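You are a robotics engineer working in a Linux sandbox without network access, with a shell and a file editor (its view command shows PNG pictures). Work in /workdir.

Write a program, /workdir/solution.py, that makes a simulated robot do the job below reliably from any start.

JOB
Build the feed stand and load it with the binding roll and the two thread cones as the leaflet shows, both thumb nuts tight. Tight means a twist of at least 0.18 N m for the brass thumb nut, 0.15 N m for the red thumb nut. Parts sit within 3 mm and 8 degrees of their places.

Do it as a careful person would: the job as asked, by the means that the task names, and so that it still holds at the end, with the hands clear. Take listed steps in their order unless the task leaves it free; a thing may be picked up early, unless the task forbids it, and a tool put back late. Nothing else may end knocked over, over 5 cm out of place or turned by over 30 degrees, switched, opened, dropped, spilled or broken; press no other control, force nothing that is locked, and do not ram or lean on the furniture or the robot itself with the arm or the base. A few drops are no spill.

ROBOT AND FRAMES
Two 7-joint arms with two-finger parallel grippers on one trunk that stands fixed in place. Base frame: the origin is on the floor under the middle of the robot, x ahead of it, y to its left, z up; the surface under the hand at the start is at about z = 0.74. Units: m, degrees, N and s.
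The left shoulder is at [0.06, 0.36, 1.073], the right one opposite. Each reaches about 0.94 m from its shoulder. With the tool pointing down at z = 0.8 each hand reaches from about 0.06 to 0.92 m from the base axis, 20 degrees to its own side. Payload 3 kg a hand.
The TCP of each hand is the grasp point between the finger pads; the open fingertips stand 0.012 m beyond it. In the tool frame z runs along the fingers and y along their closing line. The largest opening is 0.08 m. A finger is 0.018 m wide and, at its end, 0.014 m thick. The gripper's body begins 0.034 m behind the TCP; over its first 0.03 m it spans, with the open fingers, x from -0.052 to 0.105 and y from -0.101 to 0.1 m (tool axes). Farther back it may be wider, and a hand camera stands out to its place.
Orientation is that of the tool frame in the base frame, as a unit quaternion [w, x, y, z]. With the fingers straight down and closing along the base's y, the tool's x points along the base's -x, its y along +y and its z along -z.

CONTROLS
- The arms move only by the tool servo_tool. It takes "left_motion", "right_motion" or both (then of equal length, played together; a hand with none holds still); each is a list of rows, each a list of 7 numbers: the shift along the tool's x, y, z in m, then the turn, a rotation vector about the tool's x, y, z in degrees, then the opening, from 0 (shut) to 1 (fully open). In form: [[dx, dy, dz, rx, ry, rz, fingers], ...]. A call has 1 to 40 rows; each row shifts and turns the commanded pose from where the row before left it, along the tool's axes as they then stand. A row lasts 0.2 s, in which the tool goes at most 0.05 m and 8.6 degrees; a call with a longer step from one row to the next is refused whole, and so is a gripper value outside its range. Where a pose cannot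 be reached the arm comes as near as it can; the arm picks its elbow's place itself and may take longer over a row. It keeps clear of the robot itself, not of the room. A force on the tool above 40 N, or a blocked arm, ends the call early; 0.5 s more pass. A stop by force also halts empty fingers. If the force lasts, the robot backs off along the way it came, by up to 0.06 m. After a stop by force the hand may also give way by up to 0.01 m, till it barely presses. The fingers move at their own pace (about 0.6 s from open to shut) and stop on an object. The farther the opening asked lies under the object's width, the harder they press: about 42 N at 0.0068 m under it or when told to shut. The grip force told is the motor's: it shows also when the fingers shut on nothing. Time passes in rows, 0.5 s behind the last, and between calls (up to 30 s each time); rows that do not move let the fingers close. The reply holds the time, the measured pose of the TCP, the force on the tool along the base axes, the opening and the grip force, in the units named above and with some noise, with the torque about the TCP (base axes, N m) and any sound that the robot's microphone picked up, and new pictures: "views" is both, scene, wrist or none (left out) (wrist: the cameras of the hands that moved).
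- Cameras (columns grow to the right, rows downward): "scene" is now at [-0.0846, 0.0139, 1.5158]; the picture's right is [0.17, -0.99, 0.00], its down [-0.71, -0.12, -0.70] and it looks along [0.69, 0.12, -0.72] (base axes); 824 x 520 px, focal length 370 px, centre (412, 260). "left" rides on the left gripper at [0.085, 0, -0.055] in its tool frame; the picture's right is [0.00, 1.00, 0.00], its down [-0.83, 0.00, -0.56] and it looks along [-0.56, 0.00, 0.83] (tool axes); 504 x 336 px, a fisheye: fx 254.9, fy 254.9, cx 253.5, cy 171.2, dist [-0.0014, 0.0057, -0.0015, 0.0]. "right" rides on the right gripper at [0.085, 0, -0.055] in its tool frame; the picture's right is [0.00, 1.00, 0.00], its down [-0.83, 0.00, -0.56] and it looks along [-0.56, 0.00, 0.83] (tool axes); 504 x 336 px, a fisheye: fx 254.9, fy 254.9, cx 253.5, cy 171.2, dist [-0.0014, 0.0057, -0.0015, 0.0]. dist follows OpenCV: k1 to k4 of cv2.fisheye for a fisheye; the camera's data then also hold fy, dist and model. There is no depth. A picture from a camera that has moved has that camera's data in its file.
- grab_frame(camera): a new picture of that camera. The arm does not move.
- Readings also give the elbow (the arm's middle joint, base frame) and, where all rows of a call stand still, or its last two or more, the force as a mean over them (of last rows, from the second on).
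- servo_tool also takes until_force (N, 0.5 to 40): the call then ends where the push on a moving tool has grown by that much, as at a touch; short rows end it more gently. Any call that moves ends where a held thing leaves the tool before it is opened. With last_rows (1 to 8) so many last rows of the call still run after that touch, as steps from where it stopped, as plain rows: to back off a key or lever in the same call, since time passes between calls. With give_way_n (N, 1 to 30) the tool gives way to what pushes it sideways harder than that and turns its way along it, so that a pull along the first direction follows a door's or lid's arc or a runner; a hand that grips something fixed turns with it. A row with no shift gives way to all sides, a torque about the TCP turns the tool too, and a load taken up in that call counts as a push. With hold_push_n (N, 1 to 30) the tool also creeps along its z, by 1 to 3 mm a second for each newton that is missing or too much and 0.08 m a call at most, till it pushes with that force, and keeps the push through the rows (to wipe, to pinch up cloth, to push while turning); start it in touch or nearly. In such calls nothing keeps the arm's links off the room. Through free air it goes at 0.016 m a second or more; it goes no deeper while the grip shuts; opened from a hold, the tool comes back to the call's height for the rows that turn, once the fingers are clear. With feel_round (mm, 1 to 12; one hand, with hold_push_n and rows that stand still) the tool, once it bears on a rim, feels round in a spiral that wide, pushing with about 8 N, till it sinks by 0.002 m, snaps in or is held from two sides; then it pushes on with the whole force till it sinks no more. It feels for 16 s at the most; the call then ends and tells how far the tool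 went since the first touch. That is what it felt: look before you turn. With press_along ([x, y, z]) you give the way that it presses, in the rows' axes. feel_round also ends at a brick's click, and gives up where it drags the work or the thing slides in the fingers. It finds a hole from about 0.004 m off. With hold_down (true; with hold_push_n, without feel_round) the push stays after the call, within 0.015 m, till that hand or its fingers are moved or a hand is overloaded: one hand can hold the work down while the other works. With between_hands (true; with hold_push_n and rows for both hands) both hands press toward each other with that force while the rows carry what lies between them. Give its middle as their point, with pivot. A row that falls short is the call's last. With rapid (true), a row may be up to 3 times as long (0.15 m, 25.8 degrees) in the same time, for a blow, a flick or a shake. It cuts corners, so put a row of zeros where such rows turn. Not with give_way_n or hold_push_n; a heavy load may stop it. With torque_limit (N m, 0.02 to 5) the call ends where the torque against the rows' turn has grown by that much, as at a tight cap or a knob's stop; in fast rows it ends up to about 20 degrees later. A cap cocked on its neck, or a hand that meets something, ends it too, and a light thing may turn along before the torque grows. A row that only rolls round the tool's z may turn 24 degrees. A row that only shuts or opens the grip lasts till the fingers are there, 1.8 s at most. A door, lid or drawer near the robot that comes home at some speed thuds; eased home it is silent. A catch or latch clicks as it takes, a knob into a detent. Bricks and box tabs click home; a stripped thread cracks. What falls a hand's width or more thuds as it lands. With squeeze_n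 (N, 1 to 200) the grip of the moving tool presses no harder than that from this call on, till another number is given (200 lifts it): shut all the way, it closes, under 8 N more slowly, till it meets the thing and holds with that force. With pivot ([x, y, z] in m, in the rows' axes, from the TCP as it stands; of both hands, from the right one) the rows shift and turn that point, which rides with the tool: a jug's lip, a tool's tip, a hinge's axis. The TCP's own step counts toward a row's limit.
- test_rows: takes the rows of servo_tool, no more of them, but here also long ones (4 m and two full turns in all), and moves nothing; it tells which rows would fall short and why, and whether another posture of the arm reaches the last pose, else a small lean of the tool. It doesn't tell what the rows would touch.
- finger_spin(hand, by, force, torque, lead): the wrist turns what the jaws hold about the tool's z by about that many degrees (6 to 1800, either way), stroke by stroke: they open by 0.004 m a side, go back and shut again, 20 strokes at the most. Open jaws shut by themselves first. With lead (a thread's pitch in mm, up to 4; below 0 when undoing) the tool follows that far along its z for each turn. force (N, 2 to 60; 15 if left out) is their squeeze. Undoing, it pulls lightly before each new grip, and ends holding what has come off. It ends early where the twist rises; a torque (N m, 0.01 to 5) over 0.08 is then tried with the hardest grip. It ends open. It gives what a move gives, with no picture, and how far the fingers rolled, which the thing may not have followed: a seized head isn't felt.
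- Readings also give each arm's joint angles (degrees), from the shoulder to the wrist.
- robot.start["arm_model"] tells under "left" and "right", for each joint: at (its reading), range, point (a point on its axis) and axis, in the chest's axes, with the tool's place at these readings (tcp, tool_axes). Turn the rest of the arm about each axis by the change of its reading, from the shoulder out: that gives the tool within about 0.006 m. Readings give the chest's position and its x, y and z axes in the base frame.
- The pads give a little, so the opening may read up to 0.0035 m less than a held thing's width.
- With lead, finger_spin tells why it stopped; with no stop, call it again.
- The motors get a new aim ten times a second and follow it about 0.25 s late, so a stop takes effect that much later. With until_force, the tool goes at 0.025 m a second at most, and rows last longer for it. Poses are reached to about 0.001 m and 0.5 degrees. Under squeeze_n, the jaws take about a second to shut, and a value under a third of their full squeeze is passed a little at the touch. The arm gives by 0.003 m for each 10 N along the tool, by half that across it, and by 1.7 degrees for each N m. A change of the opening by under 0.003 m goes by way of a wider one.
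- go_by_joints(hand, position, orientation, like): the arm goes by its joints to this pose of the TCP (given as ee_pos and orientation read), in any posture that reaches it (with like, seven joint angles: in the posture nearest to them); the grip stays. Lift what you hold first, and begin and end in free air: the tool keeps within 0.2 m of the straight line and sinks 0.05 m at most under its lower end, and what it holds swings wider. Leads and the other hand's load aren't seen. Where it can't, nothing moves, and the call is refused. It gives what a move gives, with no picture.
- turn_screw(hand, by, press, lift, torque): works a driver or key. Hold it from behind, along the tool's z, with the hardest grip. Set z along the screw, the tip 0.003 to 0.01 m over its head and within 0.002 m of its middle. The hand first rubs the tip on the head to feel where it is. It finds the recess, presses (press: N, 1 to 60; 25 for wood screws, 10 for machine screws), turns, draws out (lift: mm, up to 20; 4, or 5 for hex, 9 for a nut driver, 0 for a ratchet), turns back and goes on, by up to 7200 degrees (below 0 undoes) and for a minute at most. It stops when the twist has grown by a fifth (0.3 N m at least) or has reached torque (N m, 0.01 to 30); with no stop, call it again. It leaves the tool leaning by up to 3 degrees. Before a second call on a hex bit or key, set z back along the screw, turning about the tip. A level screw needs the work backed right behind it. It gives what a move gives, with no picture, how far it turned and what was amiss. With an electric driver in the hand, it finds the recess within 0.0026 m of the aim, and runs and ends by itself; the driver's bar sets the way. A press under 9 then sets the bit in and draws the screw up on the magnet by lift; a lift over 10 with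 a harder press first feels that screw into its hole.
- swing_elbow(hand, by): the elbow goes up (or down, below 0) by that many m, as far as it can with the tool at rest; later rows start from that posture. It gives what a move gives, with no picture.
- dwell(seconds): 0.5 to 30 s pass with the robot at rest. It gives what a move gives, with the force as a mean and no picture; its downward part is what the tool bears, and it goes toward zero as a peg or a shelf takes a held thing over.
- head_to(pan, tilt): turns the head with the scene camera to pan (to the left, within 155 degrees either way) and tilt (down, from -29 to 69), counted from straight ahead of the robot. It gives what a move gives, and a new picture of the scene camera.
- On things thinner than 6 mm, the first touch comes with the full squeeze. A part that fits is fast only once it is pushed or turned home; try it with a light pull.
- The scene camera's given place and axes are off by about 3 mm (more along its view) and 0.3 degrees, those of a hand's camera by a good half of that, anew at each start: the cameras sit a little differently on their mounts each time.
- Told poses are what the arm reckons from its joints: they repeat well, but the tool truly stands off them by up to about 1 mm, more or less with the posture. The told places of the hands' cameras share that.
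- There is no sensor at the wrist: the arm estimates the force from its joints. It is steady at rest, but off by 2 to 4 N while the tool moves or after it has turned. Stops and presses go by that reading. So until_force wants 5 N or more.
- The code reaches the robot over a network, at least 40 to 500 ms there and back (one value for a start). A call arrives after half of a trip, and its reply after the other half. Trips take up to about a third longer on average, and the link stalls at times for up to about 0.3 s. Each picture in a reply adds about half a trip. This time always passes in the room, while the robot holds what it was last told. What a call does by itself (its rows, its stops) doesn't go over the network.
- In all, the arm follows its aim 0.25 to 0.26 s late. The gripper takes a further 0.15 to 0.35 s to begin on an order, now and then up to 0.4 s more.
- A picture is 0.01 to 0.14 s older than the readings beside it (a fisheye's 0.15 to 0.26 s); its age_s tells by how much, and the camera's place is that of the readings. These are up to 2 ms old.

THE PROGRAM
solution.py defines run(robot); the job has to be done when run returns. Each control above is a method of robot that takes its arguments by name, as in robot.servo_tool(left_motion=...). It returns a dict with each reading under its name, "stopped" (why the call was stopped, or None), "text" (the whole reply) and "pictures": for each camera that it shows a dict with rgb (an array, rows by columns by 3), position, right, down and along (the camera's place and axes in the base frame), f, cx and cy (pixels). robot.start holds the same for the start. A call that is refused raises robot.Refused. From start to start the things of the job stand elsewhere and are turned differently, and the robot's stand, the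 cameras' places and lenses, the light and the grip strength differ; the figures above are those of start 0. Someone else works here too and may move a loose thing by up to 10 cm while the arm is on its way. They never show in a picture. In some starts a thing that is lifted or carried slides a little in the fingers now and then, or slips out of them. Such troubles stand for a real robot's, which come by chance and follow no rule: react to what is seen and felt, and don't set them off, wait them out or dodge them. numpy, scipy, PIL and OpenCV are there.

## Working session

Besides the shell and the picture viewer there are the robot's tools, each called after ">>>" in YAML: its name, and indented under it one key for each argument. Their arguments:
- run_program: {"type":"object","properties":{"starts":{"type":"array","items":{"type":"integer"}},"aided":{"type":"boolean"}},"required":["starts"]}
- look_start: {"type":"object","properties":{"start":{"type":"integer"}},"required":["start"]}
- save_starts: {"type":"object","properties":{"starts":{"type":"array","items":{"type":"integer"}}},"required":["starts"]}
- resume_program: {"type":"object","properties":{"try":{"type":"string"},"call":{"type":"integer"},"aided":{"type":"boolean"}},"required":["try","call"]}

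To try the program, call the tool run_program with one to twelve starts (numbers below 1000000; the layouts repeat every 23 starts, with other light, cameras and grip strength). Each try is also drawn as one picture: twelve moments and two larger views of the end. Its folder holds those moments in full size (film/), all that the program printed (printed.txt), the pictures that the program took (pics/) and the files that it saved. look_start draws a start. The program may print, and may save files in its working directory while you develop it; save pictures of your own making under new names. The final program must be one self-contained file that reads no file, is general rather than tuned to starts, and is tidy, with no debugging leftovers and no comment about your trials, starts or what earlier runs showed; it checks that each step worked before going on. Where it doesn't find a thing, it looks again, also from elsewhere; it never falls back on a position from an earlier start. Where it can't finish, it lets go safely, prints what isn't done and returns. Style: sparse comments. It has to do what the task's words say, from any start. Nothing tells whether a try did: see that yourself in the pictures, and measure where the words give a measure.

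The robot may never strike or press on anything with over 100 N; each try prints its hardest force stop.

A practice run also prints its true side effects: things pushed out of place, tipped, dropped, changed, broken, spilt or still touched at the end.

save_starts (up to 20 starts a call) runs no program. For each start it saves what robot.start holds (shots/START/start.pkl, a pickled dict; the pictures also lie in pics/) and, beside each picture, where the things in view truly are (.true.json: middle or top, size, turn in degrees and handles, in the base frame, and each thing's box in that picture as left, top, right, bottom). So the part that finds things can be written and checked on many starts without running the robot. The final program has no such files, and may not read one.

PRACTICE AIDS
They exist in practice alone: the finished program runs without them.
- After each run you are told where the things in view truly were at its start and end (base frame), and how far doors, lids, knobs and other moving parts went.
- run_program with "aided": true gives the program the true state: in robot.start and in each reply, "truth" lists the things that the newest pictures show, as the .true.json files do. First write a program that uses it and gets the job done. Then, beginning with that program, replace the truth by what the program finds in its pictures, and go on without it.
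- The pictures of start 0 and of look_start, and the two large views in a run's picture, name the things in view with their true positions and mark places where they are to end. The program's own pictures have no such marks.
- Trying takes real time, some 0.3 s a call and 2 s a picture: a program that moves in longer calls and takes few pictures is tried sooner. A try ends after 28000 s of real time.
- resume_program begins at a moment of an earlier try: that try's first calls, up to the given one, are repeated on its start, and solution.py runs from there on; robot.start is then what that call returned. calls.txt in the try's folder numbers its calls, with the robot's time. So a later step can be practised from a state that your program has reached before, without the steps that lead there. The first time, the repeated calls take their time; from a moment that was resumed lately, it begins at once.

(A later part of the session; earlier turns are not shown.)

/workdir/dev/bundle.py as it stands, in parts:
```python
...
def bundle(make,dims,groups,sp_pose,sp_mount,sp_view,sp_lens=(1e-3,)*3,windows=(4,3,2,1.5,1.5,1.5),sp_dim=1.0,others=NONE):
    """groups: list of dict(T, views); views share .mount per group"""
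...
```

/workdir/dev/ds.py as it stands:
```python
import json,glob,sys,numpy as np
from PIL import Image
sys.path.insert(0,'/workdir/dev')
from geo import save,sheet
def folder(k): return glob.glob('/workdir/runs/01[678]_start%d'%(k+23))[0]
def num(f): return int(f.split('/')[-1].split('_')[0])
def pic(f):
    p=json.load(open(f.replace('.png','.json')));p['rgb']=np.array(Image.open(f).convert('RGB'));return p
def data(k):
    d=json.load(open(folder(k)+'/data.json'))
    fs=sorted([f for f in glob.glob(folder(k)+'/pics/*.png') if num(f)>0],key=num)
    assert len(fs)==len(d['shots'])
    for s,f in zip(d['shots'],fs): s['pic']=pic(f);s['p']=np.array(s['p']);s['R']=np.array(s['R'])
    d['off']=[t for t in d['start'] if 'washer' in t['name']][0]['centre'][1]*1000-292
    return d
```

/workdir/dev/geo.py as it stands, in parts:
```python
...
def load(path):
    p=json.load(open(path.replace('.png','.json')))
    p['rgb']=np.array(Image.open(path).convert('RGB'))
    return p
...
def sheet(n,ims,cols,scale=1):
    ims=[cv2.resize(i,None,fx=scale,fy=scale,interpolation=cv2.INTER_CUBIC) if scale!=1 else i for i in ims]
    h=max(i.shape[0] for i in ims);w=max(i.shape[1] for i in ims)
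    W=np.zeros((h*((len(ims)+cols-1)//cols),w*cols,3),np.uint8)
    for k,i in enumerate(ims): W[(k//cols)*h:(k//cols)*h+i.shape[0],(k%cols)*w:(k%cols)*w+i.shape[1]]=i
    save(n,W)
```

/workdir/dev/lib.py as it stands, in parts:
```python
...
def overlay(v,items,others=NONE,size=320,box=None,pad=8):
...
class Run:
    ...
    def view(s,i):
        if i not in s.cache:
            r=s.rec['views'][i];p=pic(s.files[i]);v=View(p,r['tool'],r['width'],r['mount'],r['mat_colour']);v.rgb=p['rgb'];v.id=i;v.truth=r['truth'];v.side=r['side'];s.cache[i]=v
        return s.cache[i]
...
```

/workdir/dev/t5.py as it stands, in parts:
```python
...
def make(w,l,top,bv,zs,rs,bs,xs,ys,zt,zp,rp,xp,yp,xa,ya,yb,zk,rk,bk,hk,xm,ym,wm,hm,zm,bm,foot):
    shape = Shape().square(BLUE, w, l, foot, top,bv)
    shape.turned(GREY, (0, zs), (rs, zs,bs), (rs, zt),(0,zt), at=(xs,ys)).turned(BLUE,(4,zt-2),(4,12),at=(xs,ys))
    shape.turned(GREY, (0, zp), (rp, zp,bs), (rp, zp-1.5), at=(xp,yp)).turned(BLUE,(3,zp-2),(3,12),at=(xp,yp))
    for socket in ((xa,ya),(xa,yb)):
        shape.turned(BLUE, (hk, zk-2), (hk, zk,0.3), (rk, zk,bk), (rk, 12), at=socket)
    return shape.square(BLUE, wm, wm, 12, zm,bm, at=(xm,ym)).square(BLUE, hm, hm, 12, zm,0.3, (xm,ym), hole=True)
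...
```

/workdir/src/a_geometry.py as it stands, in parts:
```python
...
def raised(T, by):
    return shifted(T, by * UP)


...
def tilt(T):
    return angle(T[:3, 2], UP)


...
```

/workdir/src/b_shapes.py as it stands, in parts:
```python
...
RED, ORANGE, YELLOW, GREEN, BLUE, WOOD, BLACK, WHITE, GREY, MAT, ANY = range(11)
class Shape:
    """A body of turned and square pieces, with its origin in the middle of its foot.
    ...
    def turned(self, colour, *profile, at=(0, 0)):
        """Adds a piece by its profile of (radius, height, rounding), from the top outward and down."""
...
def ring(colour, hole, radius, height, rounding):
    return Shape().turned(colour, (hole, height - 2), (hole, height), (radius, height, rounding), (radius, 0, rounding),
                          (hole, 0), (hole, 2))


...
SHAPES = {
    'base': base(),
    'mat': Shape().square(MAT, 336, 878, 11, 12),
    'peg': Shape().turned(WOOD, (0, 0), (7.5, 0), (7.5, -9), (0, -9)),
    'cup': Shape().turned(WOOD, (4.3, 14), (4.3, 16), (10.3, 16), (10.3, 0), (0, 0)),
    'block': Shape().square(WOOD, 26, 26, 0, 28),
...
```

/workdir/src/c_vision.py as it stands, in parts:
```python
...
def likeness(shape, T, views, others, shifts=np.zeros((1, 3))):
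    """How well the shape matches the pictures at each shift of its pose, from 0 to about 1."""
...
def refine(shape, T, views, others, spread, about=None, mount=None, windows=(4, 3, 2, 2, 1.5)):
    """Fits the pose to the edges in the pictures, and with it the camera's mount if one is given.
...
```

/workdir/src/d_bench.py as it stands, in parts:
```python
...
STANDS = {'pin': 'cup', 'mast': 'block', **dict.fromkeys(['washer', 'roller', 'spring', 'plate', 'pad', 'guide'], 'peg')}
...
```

```bash
cd /workdir; cat dev/lib.py dev/devlog.py dev/show.py dev/bundle.py dev/tail.sh build.py; ls runs dev
```

```text
import sys,glob,os
sys.path.insert(0,'/workdir/dev')
from ds import *
from geo import axes
for _f in sorted(glob.glob('/workdir/src/[a-z]_*.py')): exec(compile(open(_f).read(),_f,'exec'))
NONE=np.zeros((0,5))
def tool_of(p):
    A=axes(p).T;N=np.array([[0,1,0],[-.8262,0,-.5634],[-.5634,0,.8262]]).T
    return pose(1000*np.array(p['position'])-A@CAMERA_FROM_TOOL,A@N.T)
def views_of(d):
    out={}
    for side in ('left','right'):
        mount=np.eye(4);col=None;out[side]=[]
        for s in d['shots']:
            if s['side']!=side: continue
            v=View(s['pic'],tool_of(s['pic']),80,mount,col);col=v.mat_colour;v.rgb=s['pic']['rgb'];v.tag=s['tag'];out[side].append(v)
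    return out
def overlay(v,items,others=NONE,size=320,box=None,pad=8):
    R=[v.features(sh,T,others)[0] for sh,T in items];R=np.vstack(R)
    if not len(R): return np.zeros((size,size,3),np.uint8)
    uv=v.project(R[:,:3]);b=uv if box is None else v.project(box)
    c=(b.min(0)+b.max(0))/2;h=(b.max(0)-b.min(0)).max()/2+pad;k=size/2/h
    M=np.array([[-k,0,size/2+k*c[0]],[0,-k,size/2+k*c[1]]])
    im=cv2.warpAffine((255*(v.rgb/255.)**0.7).astype(np.uint8),M,(size,size),flags=cv2.INTER_CUBIC)
    for q,r in zip(uv@M[:,:2].T+M[:,2],R): cv2.circle(im,tuple(int(a) for a in np.round(q)),1,(255,0,255) if r[6:9].any() else (0,255,255),-1)
    return im
PAL=np.array([(255,0,0),(255,140,0),(255,255,0),(0,200,0),(0,80,255),(150,100,50),(0,0,0),(255,255,255),(255,0,255),(120,160,150)],float)
def classes(v):
    m=v.colours.reshape(11,*v.clear.shape)[:10].copy();m[8]*=0.6;m[9]*=0.5
    im=np.where((m.max(0)>0.3)[...,None],PAL[m.argmax(0)],70)*(0.4+0.6*v.clear[...,None])
    return im.astype(np.uint8)[::-1,::-1]
import pickle
def calibrated(k):
    d=data(k);V=views_of(d);C=pickle.load(open('/workdir/dev/calib.pkl','rb'))
    for side in V: V[side][0].mount[:]=C[k,side][0]
    d['base']=C[k,'left'][1];d['bases']={s:C[k,s][1] for s in V}
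    return d,V
def rv(T): return Rotation.from_matrix(T[:3,:3]).as_rotvec(degrees=True)
TRUE={'washer':'washer','white flange':'white','roll':'binding','yellow flange':'yellow','spring':'spring','roller':'roller','pin':'spool pin','plate':'plate','pad':'foam','holder':'holder','black cone':'black thread','red cone':'red thread'}
def true_err(d,name,T):
    mid=apply(T,UP*SHAPES[name].height/2)
    if name=='mast': return np.linalg.norm(mid-[845,-338+d['off'],842]),0
    if name=='guide': return np.linalg.norm(mid-[863.5,181+d['off'],772]),0
    if name not in TRUE: return -1,0
    return min((np.linalg.norm(mid-1000*np.array(t['centre'])),t['tilt']) for t in d['start'] if TRUE[name] in t['name'])
def log(*a,**k): pass
def bench_of(k):
    b=Bench();b.base.T,b.mat,P=pickle.load(open('/workdir/dev/found%d.pkl'%k,'rb'))
    for t,(T,st) in zip(b.parts,P): t.T,t.standing=T,st
    return b
class Fake:
    start={s+k:v for s,y in (('left',.38),('right',-.38)) for k,v in (('_opening',.08),('_orientation',[0,0,1,0]),('_ee_pos',[.43,y,1.1]),('_ft_force',[0,0,0]),('_joint angles',[0]*7))}
def run_dir(n): return glob.glob('/workdir/runs/%03d_*'%n)[0] if isinstance(n,int) else '/workdir/runs/'+n.replace('_','_start').replace('startstart','start')
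class Run:
    def __init__(s,n):
        s.dir=run_dir(n);s.rec=pickle.load(open(s.dir+'/rec.pkl','rb'));s.fits=s.rec['fits']
        fs=sorted([f for f in glob.glob(s.dir+'/pics/*.png') if num(f)>0 and 'scene' not in f],key=num)
        s.files={};s.cache={};k=0
        for i in sorted(s.rec['views']):
            r=s.rec['views'][i]
            while k<len(fs) and (r['side'] not in fs[k] or np.linalg.norm(1000*np.array(json.load(open(fs[k][:-3]+'json'))['position'])-apply(r['tool'],[85,0,-55]))>4): k+=1
            if k<len(fs): s.files[i]=fs[k];k+=1
    def view(s,i):
        if i not in s.cache:
            r=s.rec['views'][i];p=pic(s.files[i]);v=View(p,r['tool'],r['width'],r['mount'],r['mat_colour']);v.rgb=p['rgb'];v.id=i;v.truth=r['truth'];v.side=r['side'];s.cache[i]=v
        return s.cache[i]
def look_of(f): return SHAPES[f['name']]+SHAPES[STANDS[f['name']]] if f['standing'] else SHAPES[f['name']]
def raw(v,P,size=320,pad=8):
    uv=v.project(P);c=(uv.min(0)+uv.max(0))/2;h=(uv.max(0)-uv.min(0)).max()/2+pad;k=size/2/h
    M=np.array([[-k,0,size/2+k*c[0]],[0,-k,size/2+k*c[1]]])
    return cv2.warpAffine((255*(v.rgb/255.)**0.7).astype(np.uint8),M,(size,size),flags=cv2.INTER_CUBIC)


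# ---- development logging
import pickle, time
REC = dict(views={}, fits=[], calls=0, moves=[])
STATE = {}
def _r(v, n=1): return np.round(np.asarray(v, float), n).tolist()
def _rv(T): return Rotation.from_matrix(T[:3, :3]).as_rotvec(degrees=True)
def _d(A, B, at=None):
    at = np.zeros(3) if at is None else at
    return '%s %s' % (_r(apply(B, at) - apply(A, at)), _r(_rv(pose(axes=B[:3, :3] @ A[:3, :3].T))))
LINES = []
def say(*a):
    LINES.append('%4d %5.0f ' % (REC['calls'], STATE.get('t', 0)) + ' '.join(map(str, a)))
    open('log.txt', 'a').write(LINES[-1] + '\n')
def _fit(kind, thing, T, views, **k):
    b = STATE['job'].bench
    REC['fits'].append(dict(kind=kind, name=thing.name, standing=thing.standing, before=thing.T, T=T, views=[v.id for v in views], others=b.screens(thing), call=REC['calls'], **k))
TRUE = {'washer': 'washer', 'white flange': 'white', 'roll': 'binding', 'yellow flange': 'yellow', 'spring': 'spring', 'roller': 'roller', 'pin': 'spool pin', 'plate': 'plate', 'pad': 'foam', 'holder': 'holder', 'black cone': 'black thread', 'red cone': 'red thread'}
def _true(thing, T):
    mid = apply(T, UP * thing.shape.height / 2)
    L = [t for t in STATE.get('truth') or [] if TRUE.get(thing.name, '?') in t['name']]
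    if not L: return ''
    t = min(L, key=lambda t: np.linalg.norm(mid - 1000 * np.array(t['centre'])))
    return 'TRUE-est %s tilt %s' % (_r(1000 * np.array(t['centre']) - mid), t['tilt'])
def log(kind, *a):
    if kind == 'follow':
        arm, part, opt = a
        REC['moves'].append((REC['calls'], arm.side, part[-1], arm.tool, arm.force, arm.width, arm.reply[arm.side + '_joint angles'], opt, arm.reply[arm.side + '_elbow']))
        if arm.reply['stopped'] and 'until_force' not in opt: say('STOPPED', arm.reply['stopped'], _r(arm.tool[:3, 3]))
        extra = [l for l in arm.reply['text'].split('\n') if any(w in l.lower() for w in ('sound', 'thud', 'crack', 'click', 'heard', 'microphone'))]
        if extra: say('SOUND', extra)
    elif kind == 'view':
        arm, v = a; v.id = REC['calls']
        REC['views'][v.id] = dict(side=arm.side, tool=arm.tool, width=arm.width, mount=arm.mount, mat_colour=v.mat_colour, truth=arm.reply.get('truth'))
    elif kind == 'base': say('base', _r(a[0][:3, 3]), _r(_rv(a[0])), _r(a[1], 2))
    elif kind == 'calibrated': say('calibrated', a[0].side, _r(a[1][:3, 3]), _r(_rv(a[1]), 2), 'mount', _r(a[0].mount[:3, 3]), _r(_rv(a[0].mount), 2), _r(a[2], 2))
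    elif kind == 'found': say('found', a[0].name, _r(a[1], 2), *(() if a[0].T is None else (_r(a[0].T[:3, 3]), 't%d' % tilt(a[0].T), a[0].standing)))
    elif kind == 'inspect':
        t, T, views, score, share = a; _fit(kind, t, T, views, score=score); say('  inspect', t.name, _d(t.T, T), 'score %.2f share %.2f' % (score, share), _true(t, T))
    elif kind == 'hold':
        arm, firm, slid, views, scores = a; t = arm.held; I = inverse(arm.tool); _fit(kind, t, firm, views, slid=slid, scores=scores)
        say('  hold', 'firm', _d(I @ t.T, I @ firm), 'slid', _d(I @ t.T, I @ slid), _r(scores, 2), _true(t, firm))
    elif kind == 'host':
        t, T, views, share = a; _fit(kind, t, T, views, score=share); say('  host', t.name, _d(t.T, T, UP * t.shape.height), 'share %.2f' % share, 'at', _r(T[:3, 3]), 't%.1f' % tilt(T))
    elif kind == 'onpost':
        t, goal, T, views, score, share = a; _fit(kind, t, T, views, score=score); say('  onpost', t.name, _r(T[:3, 3] - goal.T[:3, 3]), 't%.1f' % tilt(T), 'score %.2f share %.2f' % (score, share), _true(t, T))
    elif kind == 'plan':
        name, p, goal = a
        say('PLAN', name, *(('none',) if not p.arm else (p.thing.name, p.arm.side, 'cost %.1f pitch %d' % (p.cost, angle(p.grip.tool[:3, 2], -UP)), 'from', _r(p.thing.T[:3, 3], 0), '' if p.goal is goal else 'to %s' % _r(p.goal.T[:3, 3], 0))))
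        pickle.dump(REC, open('rec.pkl', 'wb'))
    elif kind == 'aim':
        arm, goal = a; t = arm.held
        if 'truth' in STATE['robot'].start and t.name in TRUE and goal.host:
            r = STATE['robot'].grab_frame(camera=arm.side); REC['calls'] += 1
            v = View(r['pictures'][arm.side], arm.tool, arm.width, arm.mount, arm.mat_colour); v.id = REC['calls']
            REC['views'][v.id] = dict(side=arm.side, tool=arm.tool, width=arm.width, mount=arm.mount, mat_colour=v.mat_colour, truth=r.get('truth'))
            _fit('aim', t, t.T, [v], goal=goal.T)
            L = [q for q in r.get('truth') or [] if TRUE[t.name] in q['name']]
            if L:
                q = min(L, key=lambda q: np.linalg.norm(t.middle - 1000 * np.array(q['centre'])))
                b = STATE['job'].bench.base.T; nominal = np.array([695, 60 + 50 * round((b[1, 3] - 60) / 50), 0]) + apply(inverse(b), goal.T[:3, 3])
                e = (1000 * np.array(q['centre']) - nominal) * [1, 1, 0]
                say('  AIM', t.name, 'true miss', _r(e[:2], 2), 'tool', _r((e @ arm.tool[:3, :3])[:2], 2), 'believed', _r((t.middle - goal.T[:3, 3])[:2], 2), 'tilt', q['tilt'])
    elif kind == 'grip': say('  grip w %.1f (%.1f) F %s' % (a[0].width, a[1].grip.width, _r(a[0].force)), a[0].reply[a[0].side + '_grasp_force'])
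    elif kind in ('touch', 'entry', 'down', 'push'): say('  ' + kind, 'left %.1f F %s' % (a[1], _r(a[0].force)), 'z %.1f' % a[0].tool[2, 3], 'stop' if a[0].reply['stopped'] else '')
    elif kind == 'stroke': say('    stroke', a[1], 'w %.1f F %s M %s z %.1f' % (a[0].width, _r(a[0].force), a[0].reply[a[0].side + '_moment'], a[0].tool[2, 3]), a[0].reply[a[0].side + '_grasp_force'])
    elif kind == 'trouble':
        import sys
        say('TROUBLE', sys.exc_info()[1]); pickle.dump(a[0].bench, open('bench%d.pkl' % REC['calls'], 'wb')) if False else None
    else: say(kind, *a)
class Counting:
    def __init__(s, robot): s.robot = robot; s.start = robot.start; s.Refused = robot.Refused
    def __getattr__(s, name):
        def call(**k):
            r = getattr(s.robot, name)(**k); REC['calls'] += 1
            STATE['t'] = r.get('time_s', STATE.get('t', 0))
            if r.get('pictures'): STATE['truth'] = r.get('truth')
            return r
        return call
def run(robot):
    STATE['robot'] = robot; job = STATE['job'] = Job(Counting(robot))
    try:
        job.build()
    finally:
        REC['end'] = [(t.name, t.T, t.seated) for t in [job.bench.base] + job.bench.parts]
        pickle.dump(REC, open('rec.pkl', 'wb'))
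"""show.py run call[,call..] [kind] : overlays of the fits made at these calls"""
from lib import *
r=Run(sys.argv[1]);calls=[int(c) for c in sys.argv[2].split(',')];ims=[]
for f in r.fits:
    if f['call'] in calls and (len(sys.argv)<4 or f['kind'] in sys.argv[3]):
        v=r.view(f['views'][-1]);sh=look_of(f);box=apply(f['T'],sh.edges[:,:3])
        if f['name']=='base': box=box[np.linalg.norm(box-v.tool[:3,3],axis=1)<160]
        ims+=[raw(v,box,400),overlay(v,[(sh,f['T'])],f['others'],400,box)]
sheet('show',ims,4)
from lib import *
from scipy.spatial import cKDTree
import scipy.sparse as sp, scipy.sparse.linalg as spl
def rv(T): return Rotation.from_matrix(T[:3,:3]).as_rotvec(degrees=True)
def bundle(make,dims,groups,sp_pose,sp_mount,sp_view,sp_lens=(1e-3,)*3,windows=(4,3,2,1.5,1.5,1.5),sp_dim=1.0,others=NONE):
    """groups: list of dict(T, views); views share .mount per group"""
    names=list(dims);nd=len(names);d0=np.array([dims[k] for k in names],float)
    spread=[np.full(nd,sp_dim)];pos=nd
    for g in groups:
        g['i']=pos;spread+=[sp_pose,sp_mount,sp_lens];pos+=15
        for v in g['views']: v.i=pos;spread.append(sp_view);pos+=6
    spread=np.maximum(np.concatenate(spread),1e-3);x=np.zeros(pos);P=sp.diags(1/spread**2)
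    for w in windows:
        cur=dict(zip(names,d0+x[:nd]));sh=make(**cur);alt=[make(**{**cur,k:cur[k]+0.01}) for k in names]
        J=[];O=[];W=[];tags=[]
        for g in groups:
            T=g['T'];mid=apply(T,UP*sh.height/2)
            for v in g['views']:
                rows,_=v.features(sh,T,g.get('others',others))
                if len(rows)<8: continue
                o,wt,bp=edge_offsets(v,rows,w);ax=v.camera[:3,:3];e=apply(np.linalg.inv(T),v.eye);loc=apply(np.linalg.inv(T),rows[:,:3])
                jd=np.zeros((len(rows),nd))
                for n,a in enumerate(alt):
                    q=a.outline(e)[:,:3];dd,ii=cKDTree(q).query(loc);jd[:,n]=np.where(dd<0.05,dot((q[ii]-loc)@T[:3,:3].T,bp)*100,0)
                pix,_,nrm,_=edge_frames(v,rows)
                cam=np.c_[-bp@ax,-np.radians(np.cross(rows[:,:3]-v.eye,bp))@ax]
                blocks=[(0,jd),(g['i'],np.c_[bp,np.radians(np.cross(rows[:,:3]-mid,bp)),cam,dot(pix-v.centre,nrm)/255,nrm]),(v.i,cam)]
                r=np.concatenate([np.repeat(np.arange(len(rows)),b.shape[1]) for i,b in blocks]);c=np.concatenate([np.tile(i+np.arange(b.shape[1]),len(rows)) for i,b in blocks])
                J.append(sp.csr_matrix((np.concatenate([b.ravel() for i,b in blocks]),(r,c)),shape=(len(rows),pos)));O.append(o);W.append(wt)
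        J=sp.vstack(J).tocsr();O=np.concatenate(O);W=np.concatenate(W);ch=np.zeros(pos)
        for _ in range(5):
            m=O-J@ch;t=W/(1+(m/(0.25*w))**2);A=J.T@sp.diags(t)
            ch=spl.spsolve((A@J+P).tocsc(),A@O-P@x)
        x+=ch
        for g in groups:
            c=ch[g['i']:g['i']+15];mid=apply(g['T'],UP*sh.height/2);g['T']=pose(mid+c[:3],turn(*c[3:6]))@shifted(g['T'],-mid)
            mt=g['views'][0].mount;mt[:]=mt@pose(c[6:9],turn(*c[9:12]));g['x']=x[g['i']:g['i']+15]
            for v in g['views']:
                v.focal=v.focal*(1+c[12]/255);v.centre=v.centre+c[13:15]
                e=ch[v.i:v.i+6];v.told=v.told@pose(e[:3],turn(*e[3:]));v.x=x[v.i:v.i+6]
    good=W>0.3
    print('  median miss',np.median(abs(m[good])).round(3),'share',np.mean((abs(m)<0.8)&(W>0.1)).round(2),{k:round(float(a),2) for k,a in zip(names,d0+x[:nd])})
    return dict(zip(names,d0+x[:nd]))
#!/bin/bash
awk -v a=$2 -v b=$3 '$1>=a && $1<=b' /workdir/runs/${1/_/_start}/log.txt | cut -c1-175
"""python build.py [final]: joins src/ into solution.py"""
import glob, re, sys
text = ''.join(open(f).read() + '\n' for f in sorted(glob.glob('/workdir/src/[a-z]_*.py'))).rstrip('\n') + '\n'
text = re.sub(r'\n{4,}', '\n\n\n', text)
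if sys.argv[1:] == ['final']:
    text = re.sub(r'^ *log\(.*\n', '', text, flags=re.M)
else:
    text += open('/workdir/dev/devlog.py').read()
compile(text, 'solution.py', 'exec')
open('/workdir/solution.py', 'w').write(text)
print(len(text.split('\n')), 'lines')
dev:
bundle.py
calib.pkl
col.py
devlog.py
ds.py
edit.py
exp009.py
exp016.py
fing.pkl
found0.pkl
found1.pkl
found10.pkl
found11.pkl
found12.pkl
found13.pkl
found14.pkl
found15.pkl
found16.pkl
found17.pkl
found18.pkl
found19.pkl
found2.pkl
found20.pkl
found21.pkl
found22.pkl
found3.pkl
found4.pkl
found5.pkl
found6.pkl
found7.pkl
found8.pkl
found9.pkl
geo.py
lib.py
m1.py
m2.py
m3.py
m4.py
m5.py
meas.py
motion.py
nut1.py
nut2.py
show.py
t1.py
t10.py
t10s.py
t11.py
t12.py
t13.py
t14.py
t15.py
t16.py
t17.py
t18.py
t19.py
t2.py
t20.py
t21.py
t22.py
t23.py
t24.py
t25.py
t3.py
t4.py
t5.py
t6.py
t7.py
t8.py
t9.py
tail.sh

runs:
003_start3
004_start6
005_start6
006_start6
007_start6
008_start1
008_start16
008_start5
008_start6
009_start1
009_start6
010_start6
011_start6
012_start6
013_start6
014_start6
015_start6
016_start23
017_start24
017_start25
017_start26
017_start27
017_start28
017_start29
017_start30
017_start31
017_start32
017_start33
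017_start34
018_start35
018_start36
018_start37
018_start38
018_start39
018_start40
018_start41
018_start42
018_start43
018_start44
018_start45
019_start4
020_start5
021_start5
021_start6
022_start1
022_start16
022_start5
022_start6
```

```bash
cd /workdir/dev; cat > t26.py <<'E'
from lib import *
r=Run('022_6')
for f in r.fits:
    if f['name'] in ('holder','pad','roller','white flange','plate') : print(f['kind'],f['name'],f['call'],f['views'],np.round(f.get('score',f.get('scores',0)),2))
E
OMP_NUM_THREADS=1 python t26.py; python - <<'E'
import json
d=json.load(open('/workdir/shots/0/pics/000_scene.true.json')) if False else None
import glob
f=glob.glob('/workdir/shots/6/pics/*scene*.true.json')[0]
for t in json.load(open(f)): print(t if not isinstance(t,dict) else {k:t[k] for k in t if k in('name','size','centre','top')})
E
```

```text
inspect roller 28 [28] 0.79
inspect roller 29 [28, 29] 0.81
hold roller 34 [34] [0.52 0.68]
aim roller 36 [36] 0
onpost roller 42 [42] 0.8
inspect white flange 58 [58] 0.85
inspect white flange 59 [58, 59] 0.8
hold white flange 64 [64] [0.44 0.42]
aim white flange 66 [66] 0
onpost white flange 72 [72] 0.68
inspect plate 240 [240] 0.76
inspect plate 241 [240, 241] 0.83
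hold plate 246 [246] [0.68 0.68]
aim plate 248 [248] 0
onpost plate 254 [254] 0.68
inspect plate 255 [255] 0.82
inspect plate 256 [255, 256] 0.84
hold plate 261 [261] [0.65 0.65]
aim plate 263 [263] 0
onpost plate 269 [269] 0.66
inspect pad 270 [270] 0.95
inspect pad 271 [270, 271] 0.99
hold pad 276 [276] [0.83 0.83]
aim pad 278 [278] 0
onpost pad 284 [284] 0.87
inspect pad 285 [285] 0.99
inspect pad 286 [285, 286] 1.01
hold pad 291 [291] [0.79 0.81]
aim pad 293 [293] 0
onpost pad 299 [299] 0.83
inspect holder 300 [300] 0.67
inspect holder 301 [300, 301] 0.64
hold holder 306 [306] [0.5  0.53]
aim holder 308 [308] 0
onpost holder 314 [314] 0.62
time_s
things
```

```bash
cd /workdir/dev; python - <<'E'
import json,glob
f=glob.glob('/workdir/shots/6/pics/*scene*.true.json')[0]
for t in json.load(open(f))['things']: print({k:t[k] for k in t if k not in('box',)})
E
OMP_NUM_THREADS=1 python show.py 022_6 300,301,306,308,314,28,29,34
```

```text
{'name': 'red felt washer', 'centre': [0.72, 0.242, 0.763], 'size': [0.05, 0.05, 0.004], 'yaw': -90.0, 'tilt': 0, 'foot_top_z': [0.761, 0.765]}
{'name': 'white reel flange', 'centre': [0.753, 0.429, 0.759], 'size': [0.12, 0.12, 0.015], 'yaw': 36.0, 'tilt': 0, 'foot_top_z': [0.752, 0.767]}
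{'name': 'small binding roll', 'centre': [0.82, 0.248, 0.764], 'size': [0.096, 0.096, 0.025], 'yaw': -90.0, 'tilt': 0, 'foot_top_z': [0.752, 0.777]}
{'name': 'yellow reel flange', 'centre': [0.59, 0.363, 0.76], 'size': [0.12, 0.12, 0.017], 'yaw': 87.0, 'tilt': 0, 'foot_top_z': [0.752, 0.769]}
{'name': 'brake spring', 'centre': [0.653, 0.272, 0.769], 'size': [0.016, 0.016, 0.016], 'yaw': -90.0, 'tilt': 0, 'foot_top_z': [0.761, 0.777]}
{'name': 'green guide roller', 'centre': [0.593, 0.245, 0.776], 'size': [0.022, 0.022, 0.03], 'yaw': -90.0, 'tilt': 0, 'foot_top_z': [0.761, 0.791]}
{'name': 'spool pin', 'centre': [0.593, -0.205, 0.794], 'size': [0.008, 0.008, 0.084], 'yaw': -90.0, 'tilt': 0, 'foot_top_z': [0.752, 0.836]}
{'name': 'spool plate', 'centre': [0.835, -0.218, 0.765], 'size': [0.06, 0.06, 0.008], 'yaw': -90.0, 'tilt': 0, 'foot_top_z': [0.761, 0.769]}
{'name': 'orange foam pad', 'centre': [0.747, -0.218, 0.765], 'size': [0.051, 0.051, 0.008], 'yaw': -90.0, 'tilt': 0, 'foot_top_z': [0.761, 0.769]}
{'name': 'cone holder', 'centre': [0.829, -0.005, 0.772], 'size': [0.035, 0.035, 0.04], 'yaw': 48.0, 'tilt': 0, 'foot_top_z': [0.752, 0.792]}
{'name': 'small black thread cone', 'centre': [0.63, -0.427, 0.797], 'size': [0.052, 0.052, 0.09], 'yaw': -50.0, 'tilt': 0, 'foot_top_z': [0.752, 0.842]}
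{'name': 'spool pin', 'centre': [0.593, -0.257, 0.794], 'size': [0.008, 0.008, 0.084], 'yaw': -90.0, 'tilt': 0, 'foot_top_z': [0.752, 0.836]}
{'name': 'spool plate', 'centre': [0.835, -0.306, 0.765], 'size': [0.06, 0.06, 0.008], 'yaw': -90.0, 'tilt': 0, 'foot_top_z': [0.761, 0.769]}
{'name': 'orange foam pad', 'centre': [0.747, -0.306, 0.765], 'size': [0.051, 0.051, 0.008], 'yaw': -90.0, 'tilt': 0, 'foot_top_z': [0.761, 0.769]}
{'name': 'cone holder', 'centre': [0.861, -0.466, 0.76], 'size': [0.035, 0.035, 0.04], 'yaw': -137.0, 'tilt': 0, 'foot_top_z': [0.74, 0.78]}
{'name': 'small red thread cone', 'centre': [0.675, -0.239, 0.797], 'size': [0.052, 0.052, 0.09], 'yaw': -82.0, 'tilt': 0, 'foot_top_z': [0.752, 0.842]}
```

View /workdir/pics/show.png

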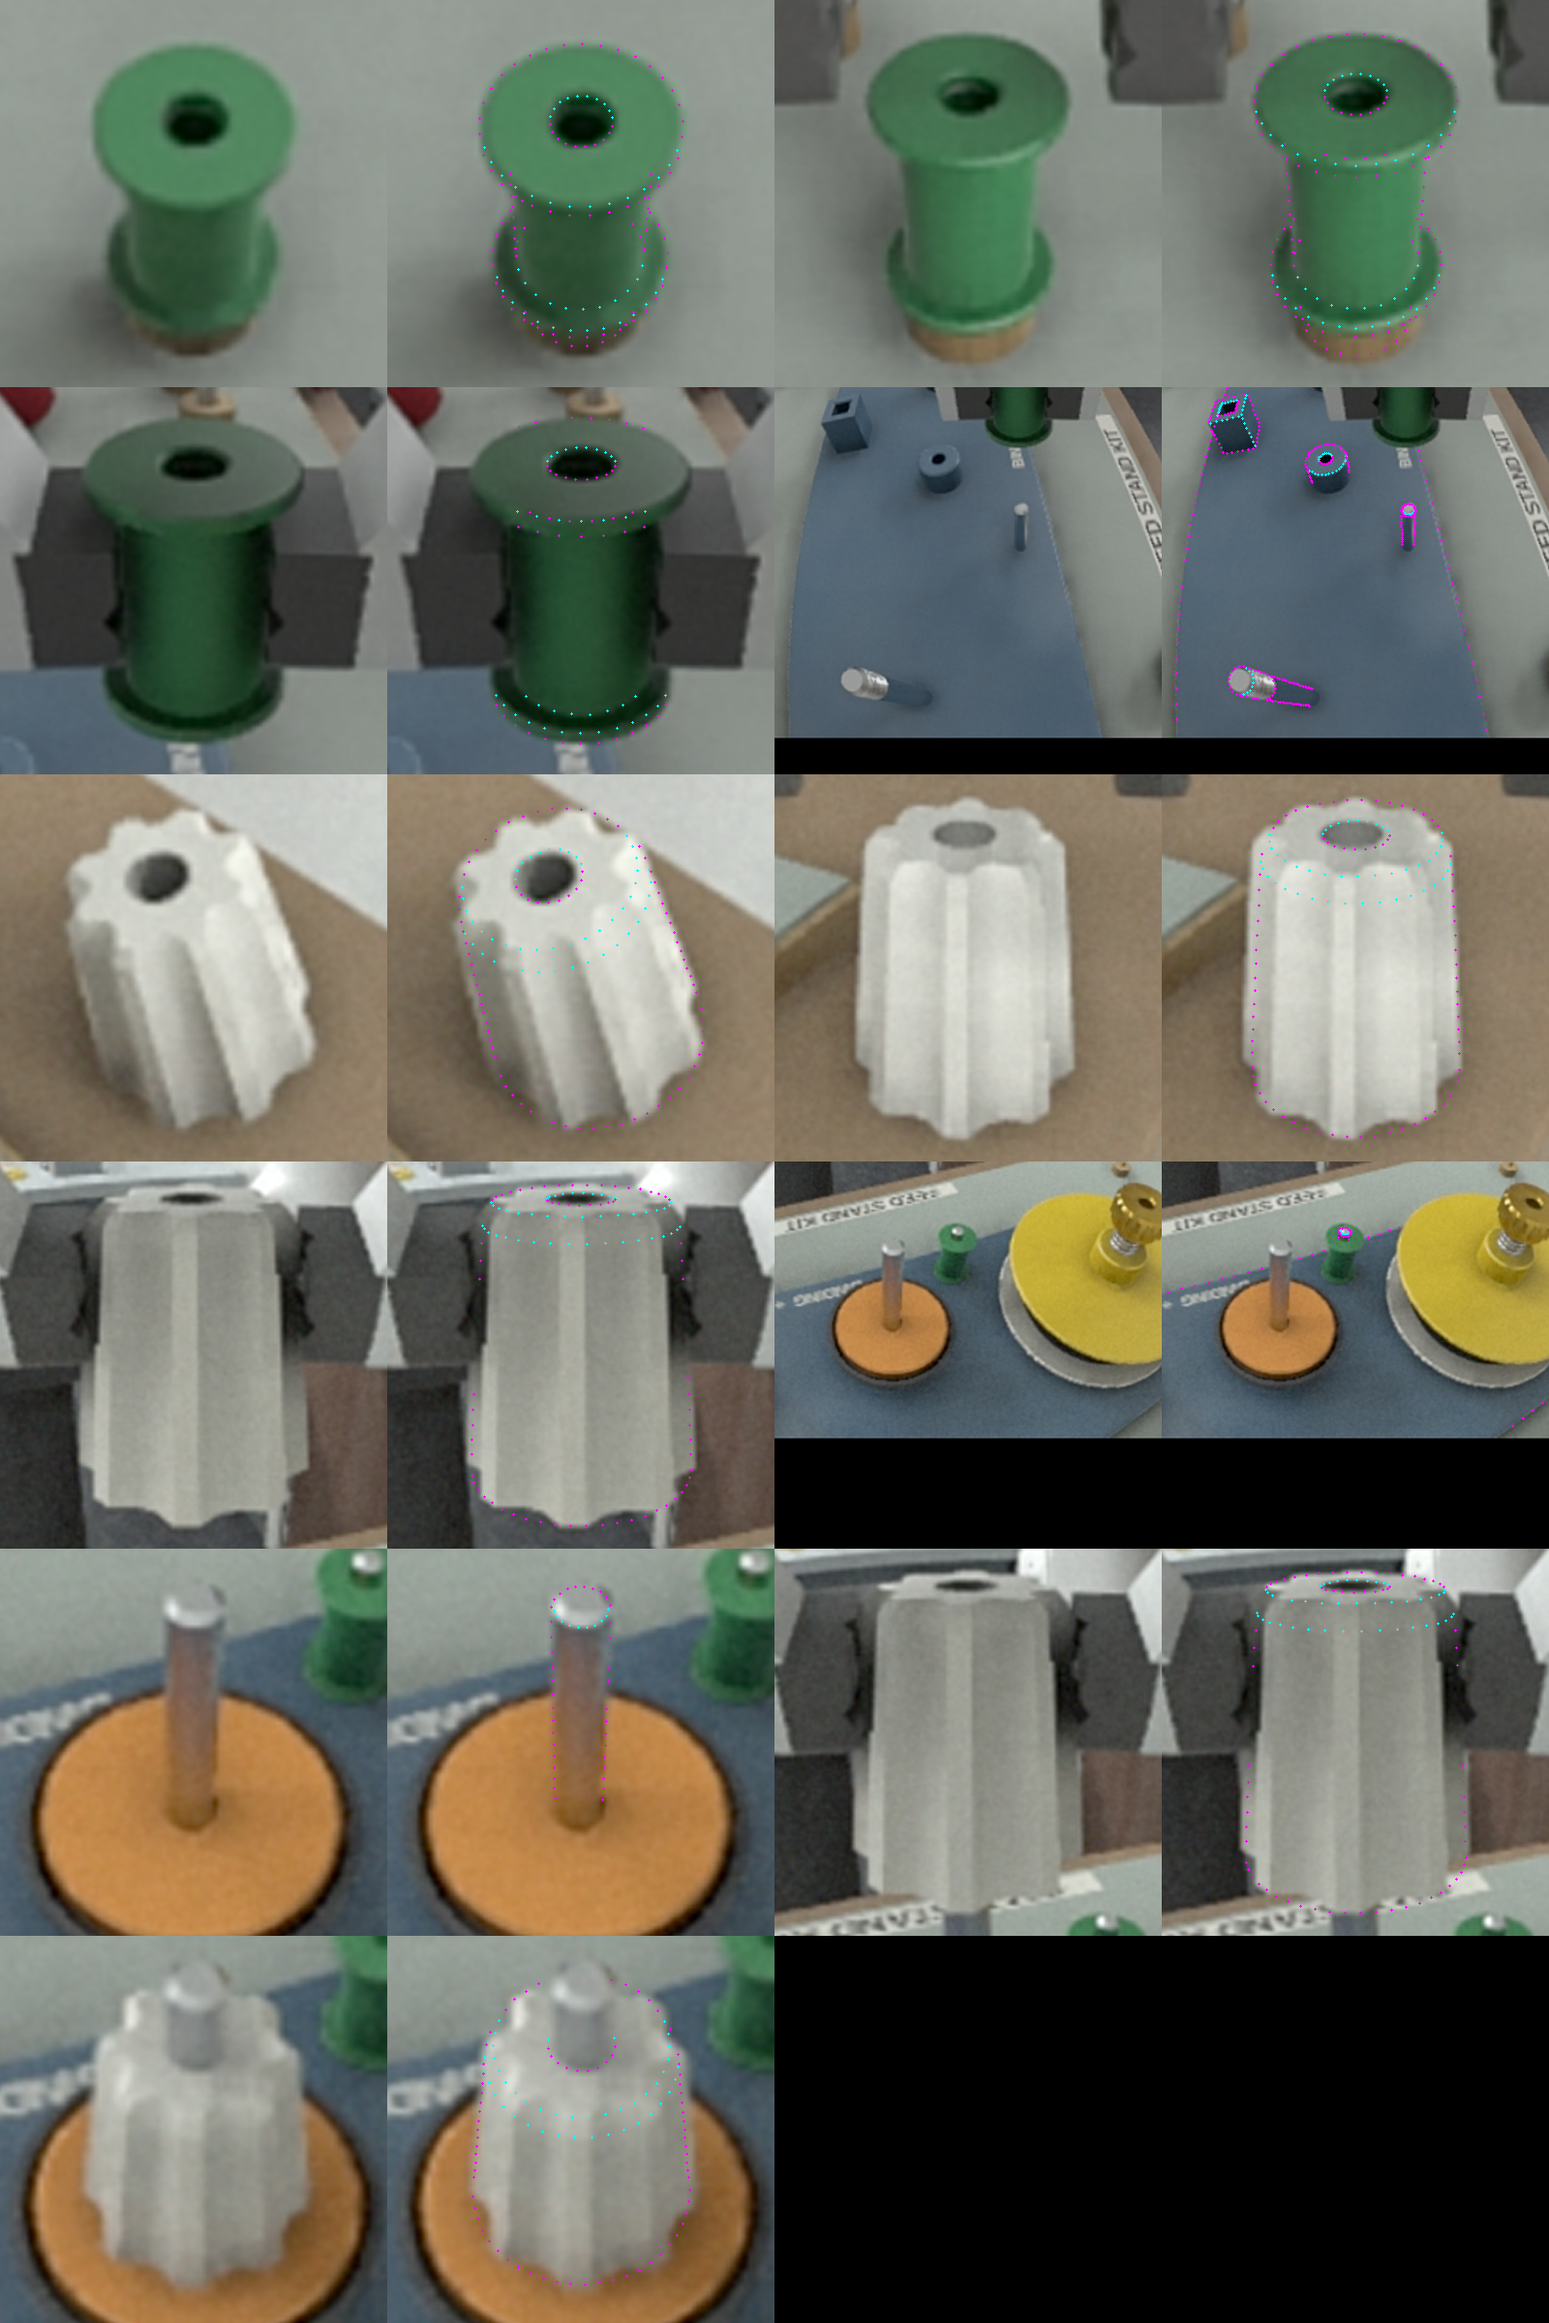

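```bash
cd /workdir/dev; cat > dims.py <<'E'
from bundle import *
SEAT={'roller':12,'washer':12,'white flange':16,'roll':19,'yellow flange':44,'spring':61,'pin':12,'plate':30,'pad':33,'holder':41}
def groups_of(name,runs,kinds=('inspect','onpost','hold')):
    G=[]
    for n in runs:
        r=Run(n);baseZ=[f for f in r.fits if f['name']=='base'][0]['T'][2,3];last=None
        for f in r.fits:
            if f['name']=='base': baseZ=f['T'][2,3]
            if f['name']!=name or f['kind'] not in kinds+('inspect',): continue
            T=f['T'].copy()
            if f['kind']=='inspect':
                if tilt(T)>3 or len(f['views'])<2 or f['score']<0.4: last=None;continue
                lv=min([740,752]+[761]*(STANDS.get(name)=='peg'),key=lambda l:abs(l-T[2,3]))-752+baseZ
                last=lv-T[2,3];T[2,3]=lv
            elif f['kind']=='onpost':
                if name not in SEAT or abs(T[2,3]-baseZ-SEAT[name])>5: continue
                T[2,3]=baseZ+SEAT[name]
            elif f['kind']=='hold':
                if last is None or f['scores'][0]<0.3: continue
                T=raised(f['before'],last);last=None
            if f['kind'] not in kinds: continue
            vs=[r.view(i) for i in f['views']]
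            m=vs[0].mount.copy()
            for v in vs: v.mount=m
            G.append(dict(T=T,views=vs,others=f['others'],kind=f['kind']))
    return G
def fit(name,make,dims,runs,kinds=('inspect','onpost','hold'),show=8,sp_dim=1.0):
    G=groups_of(name,runs,kinds);print(name,len(G))
    d=bundle(make,dims,G,[1,1,0.15,0.3,0.3,1],[1e-3]*6,[0.1]*3+[0.03]*3,sp_dim=sp_dim)
    sh=make(**d);ims=[]
    for k in kinds:
        g=[g for g in G if g['kind']==k]
        print('  ',k,'likeness old',np.round([likeness(SHAPES[name],x['T'],x['views'],x['others'])[0] for x in g],2),'new',np.round([likeness(sh,x['T'],x['views'],x['others'])[0] for x in g],2))
        print('      free dz',np.round([refine(sh,x['T'],x['views'],x['others'],[0.5,0.5,2,.8,.8,2])[0][2,3]-x['T'][2,3] for x in g],1))
        ims+=[overlay(x['views'][-1],[(sh,x['T'])],x['others'],260) for x in g[:2]]
    return ims
if __name__=='__main__':
    R=['022_5','022_6','022_1','022_16'];ims=[]
    ims+=fit('holder',lambda h,t,u,b,top:Shape().turned(WHITE,(h,top-2),(h,top),(t,top),(u,top-2.5),(b,0),(h,0),(h,2)),dict(h=4.4,t=12,u=14,b=17,top=40),R)
    ims+=fit('roller',lambda h,r,b,t,q,top:Shape().turned(GREEN,(h,top-2),(h,top),(r,top,q),(r,top-t,q),(b,top-t),(b,t),(r,t,q),(r,0,q),(h,0)),dict(h=3.4,r=11,b=8,t=2,q=.6,top=30),R,sp_dim=0.4)
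    ims+=fit('pad',lambda h,r,t,q:ring(ORANGE,h,r,t,q),dict(h=4.4,r=25.3,t=8,q=1.2),R)
    ims+=fit('washer',lambda h,r,t,q:ring(RED,h,r,t,q),dict(h=4.4,r=25,t=4,q=.8),R)
    ims+=fit('plate',lambda h,f,i,r,t:Shape().turned(BLACK,(h,1),(h,f),(i,f),(i,t),(r,t,.5),(r,0,.8),(h,0)),dict(h=4.4,f=3,i=28,r=30,t=8),R)
    for n,c,hub,flat,top in (('white flange',WHITE,19,17,15),('yellow flange',YELLOW,15,14,17)):
        ims+=fit(n,lambda h,hub,flat,b,top,r,t:Shape().turned(c,(h,top-2),(h,top),(flat,top),(hub,top-b),(hub,t),(r,t,.6),(r,0,.6),(h,0)),dict(h=4.4,hub=hub,flat=flat,b=hub-flat,top=top,r=60,t=3),R)
    sheet('dims',ims,6)
E
time OMP_NUM_THREADS=1 python dims.py
```

```text
holder 18
  median miss 0.279 share 0.41 {'h': 4.09, 't': 11.37, 'u': 13.48, 'b': 17.44, 'top': 40.56}
   inspect likeness old [0.75 0.8  0.63 0.82 0.87 0.82 0.8 ] new [0.77 0.74 0.69 0.82 0.89 0.82 0.82]
      free dz [ 0.2 -0.1  0.1 -0.1 -0.3  0.   0.1]
   onpost likeness old [0.83 0.73 0.62 0.75] new [0.77 0.68 0.59 0.66]
      free dz [ 0.2  0.2  0.5 -0. ]
   hold likeness old [0.36 0.34 0.37 0.42 0.43 0.42 0.47] new [0.37 0.34 0.48 0.42 0.44 0.45 0.47]
      free dz [0.  0.  0.1 0.1 0.  0.3 0.2]
roller 12
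  median miss 0.361 share 0.66 {'h': 3.46, 'r': 10.76, 'b': 8.03, 't': 2.22, 'q': 0.58, 'top': 30.2}
   inspect likeness old [0.89 0.89 0.86 0.89] new [0.87 0.88 0.86 0.89]
      free dz [-0.   0.3  0.   0. ]
   onpost likeness old [0.83 0.8  0.77 0.79] new [0.81 0.8  0.78 0.78]
      free dz [0.2 0.2 0.  0.1]
   hold likeness old [0.62 0.52 0.49 0.53] new [0.64 0.55 0.53 0.51]
      free dz [-0.   0.1 -0.1  0.1]
pad 19
  median miss 0.26 share 0.74 {'h': 4.35, 'r': 25.53, 't': 8.07, 'q': 1.29}
   inspect likeness old [1.   1.   1.01 1.02 1.03 1.   1.01] new [0.94 0.94 0.95 0.98 0.98 0.94 0.96]
      free dz [ 0.   0.   0.   0.2  0.1 -0.2 -0. ]
   onpost likeness old [0.86 0.85 0.82 0.79 0.81 0.79] new [0.9  0.92 0.88 0.85 0.86 0.84]
      free dz [0.5 0.4 0.5 0.3 0.6 0.6]
   hold likeness old [0.83 0.83 0.88 0.78 0.89 0.88] new [0.79 0.8  0.88 0.77 0.84 0.87]
      free dz [0.1 0.2 0.4 0.3 0.1 0.1]
washer 12
  median miss 0.203 share 0.8 {'h': 4.76, 'r': 24.82, 't': 4.33, 'q': 0.64}
   inspect likeness old [1.08 1.08 1.08 1.09] new [1.09 1.08 1.08 1.09]
      free dz [-0.   0.2 -0.1  0.1]
   onpost likeness old [0.99 1.   1.01 1.03] new [1.01 1.02 1.02 1.01]
      free dz [ 0.1 -0.1 -0.2  0. ]
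   hold likeness old [0.91 0.97 0.92 0.97] new [0.92 0.98 0.95 0.95]
      free dz [-0.1  0.2 -0.   0.3]
plate 20
  median miss 0.299 share 0.58 {'h': 4.4, 'f': 2.2, 'i': 28.05, 'r': 29.95, 't': 8.03}
   inspect likeness old [0.8  0.83 0.59 0.83 0.85 0.79 0.83 0.83] new [0.81 0.83 0.6  0.83 0.84 0.79 0.83 0.84]
      free dz [ 0.1  0.2  0.6  0.1  0.4 -0.2  0.1  0.2]
   onpost likeness old [0.71 0.57 0.68 0.66 0.68 0.73] new [0.71 0.57 0.68 0.66 0.68 0.73]
      free dz [-1.  -0.4 -0.3 -0.  -0.2 -0.6]
   hold likeness old [0.71 0.42 0.68 0.63 0.63 0.66] new [0.68 0.43 0.69 0.63 0.64 0.67]
      free dz [ 0.1 -0.   0.1  0.1 -0.4 -0.1]
white flange 12
  median miss 0.175 share 0.57 {'h': 4.13, 'hub': 19.18, 'flat': 16.99, 'b': 2.33, 'top': 15.41, 'r': 59.8, 't': 3.44}
   inspect likeness old [0.74 0.81 0.82 0.8 ] new [0.74 0.81 0.79 0.81]
      free dz [-0.  0.  0.  0.]
   onpost likeness old [0.67 0.67 0.73 0.71] new [0.68 0.67 0.73 0.71]
      free dz [-0.2 -0.2  0.1 -0. ]
   hold likeness old [0.36 0.43 0.39 0.38] new [0.37 0.43 0.37 0.39]
      free dz [-0.   0.   0.2 -0.1]
yellow flange 9
  median miss 0.267 share 0.73 {'h': 4.47, 'hub': 14.9, 'flat': 14.04, 'b': 1.19, 'top': 17.61, 'r': 59.67, 't': 3.76}
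   inspect likeness old [0.84 0.87 0.84] new [0.85 0.85 0.87]
      free dz [-0.2  0.2 -0.1]
   onpost likeness old [0.82 0.85 0.82] new [0.84 0.83 0.84]
      free dz [0.  0.2 0.1]
   hold likeness old [0.81 0.84 0.82] new [0.77 0.82 0.79]
      free dz [-0.1  0.2  0.1]
real	0m22.176s
user	0m21.456s
sys	0m0.593s
```

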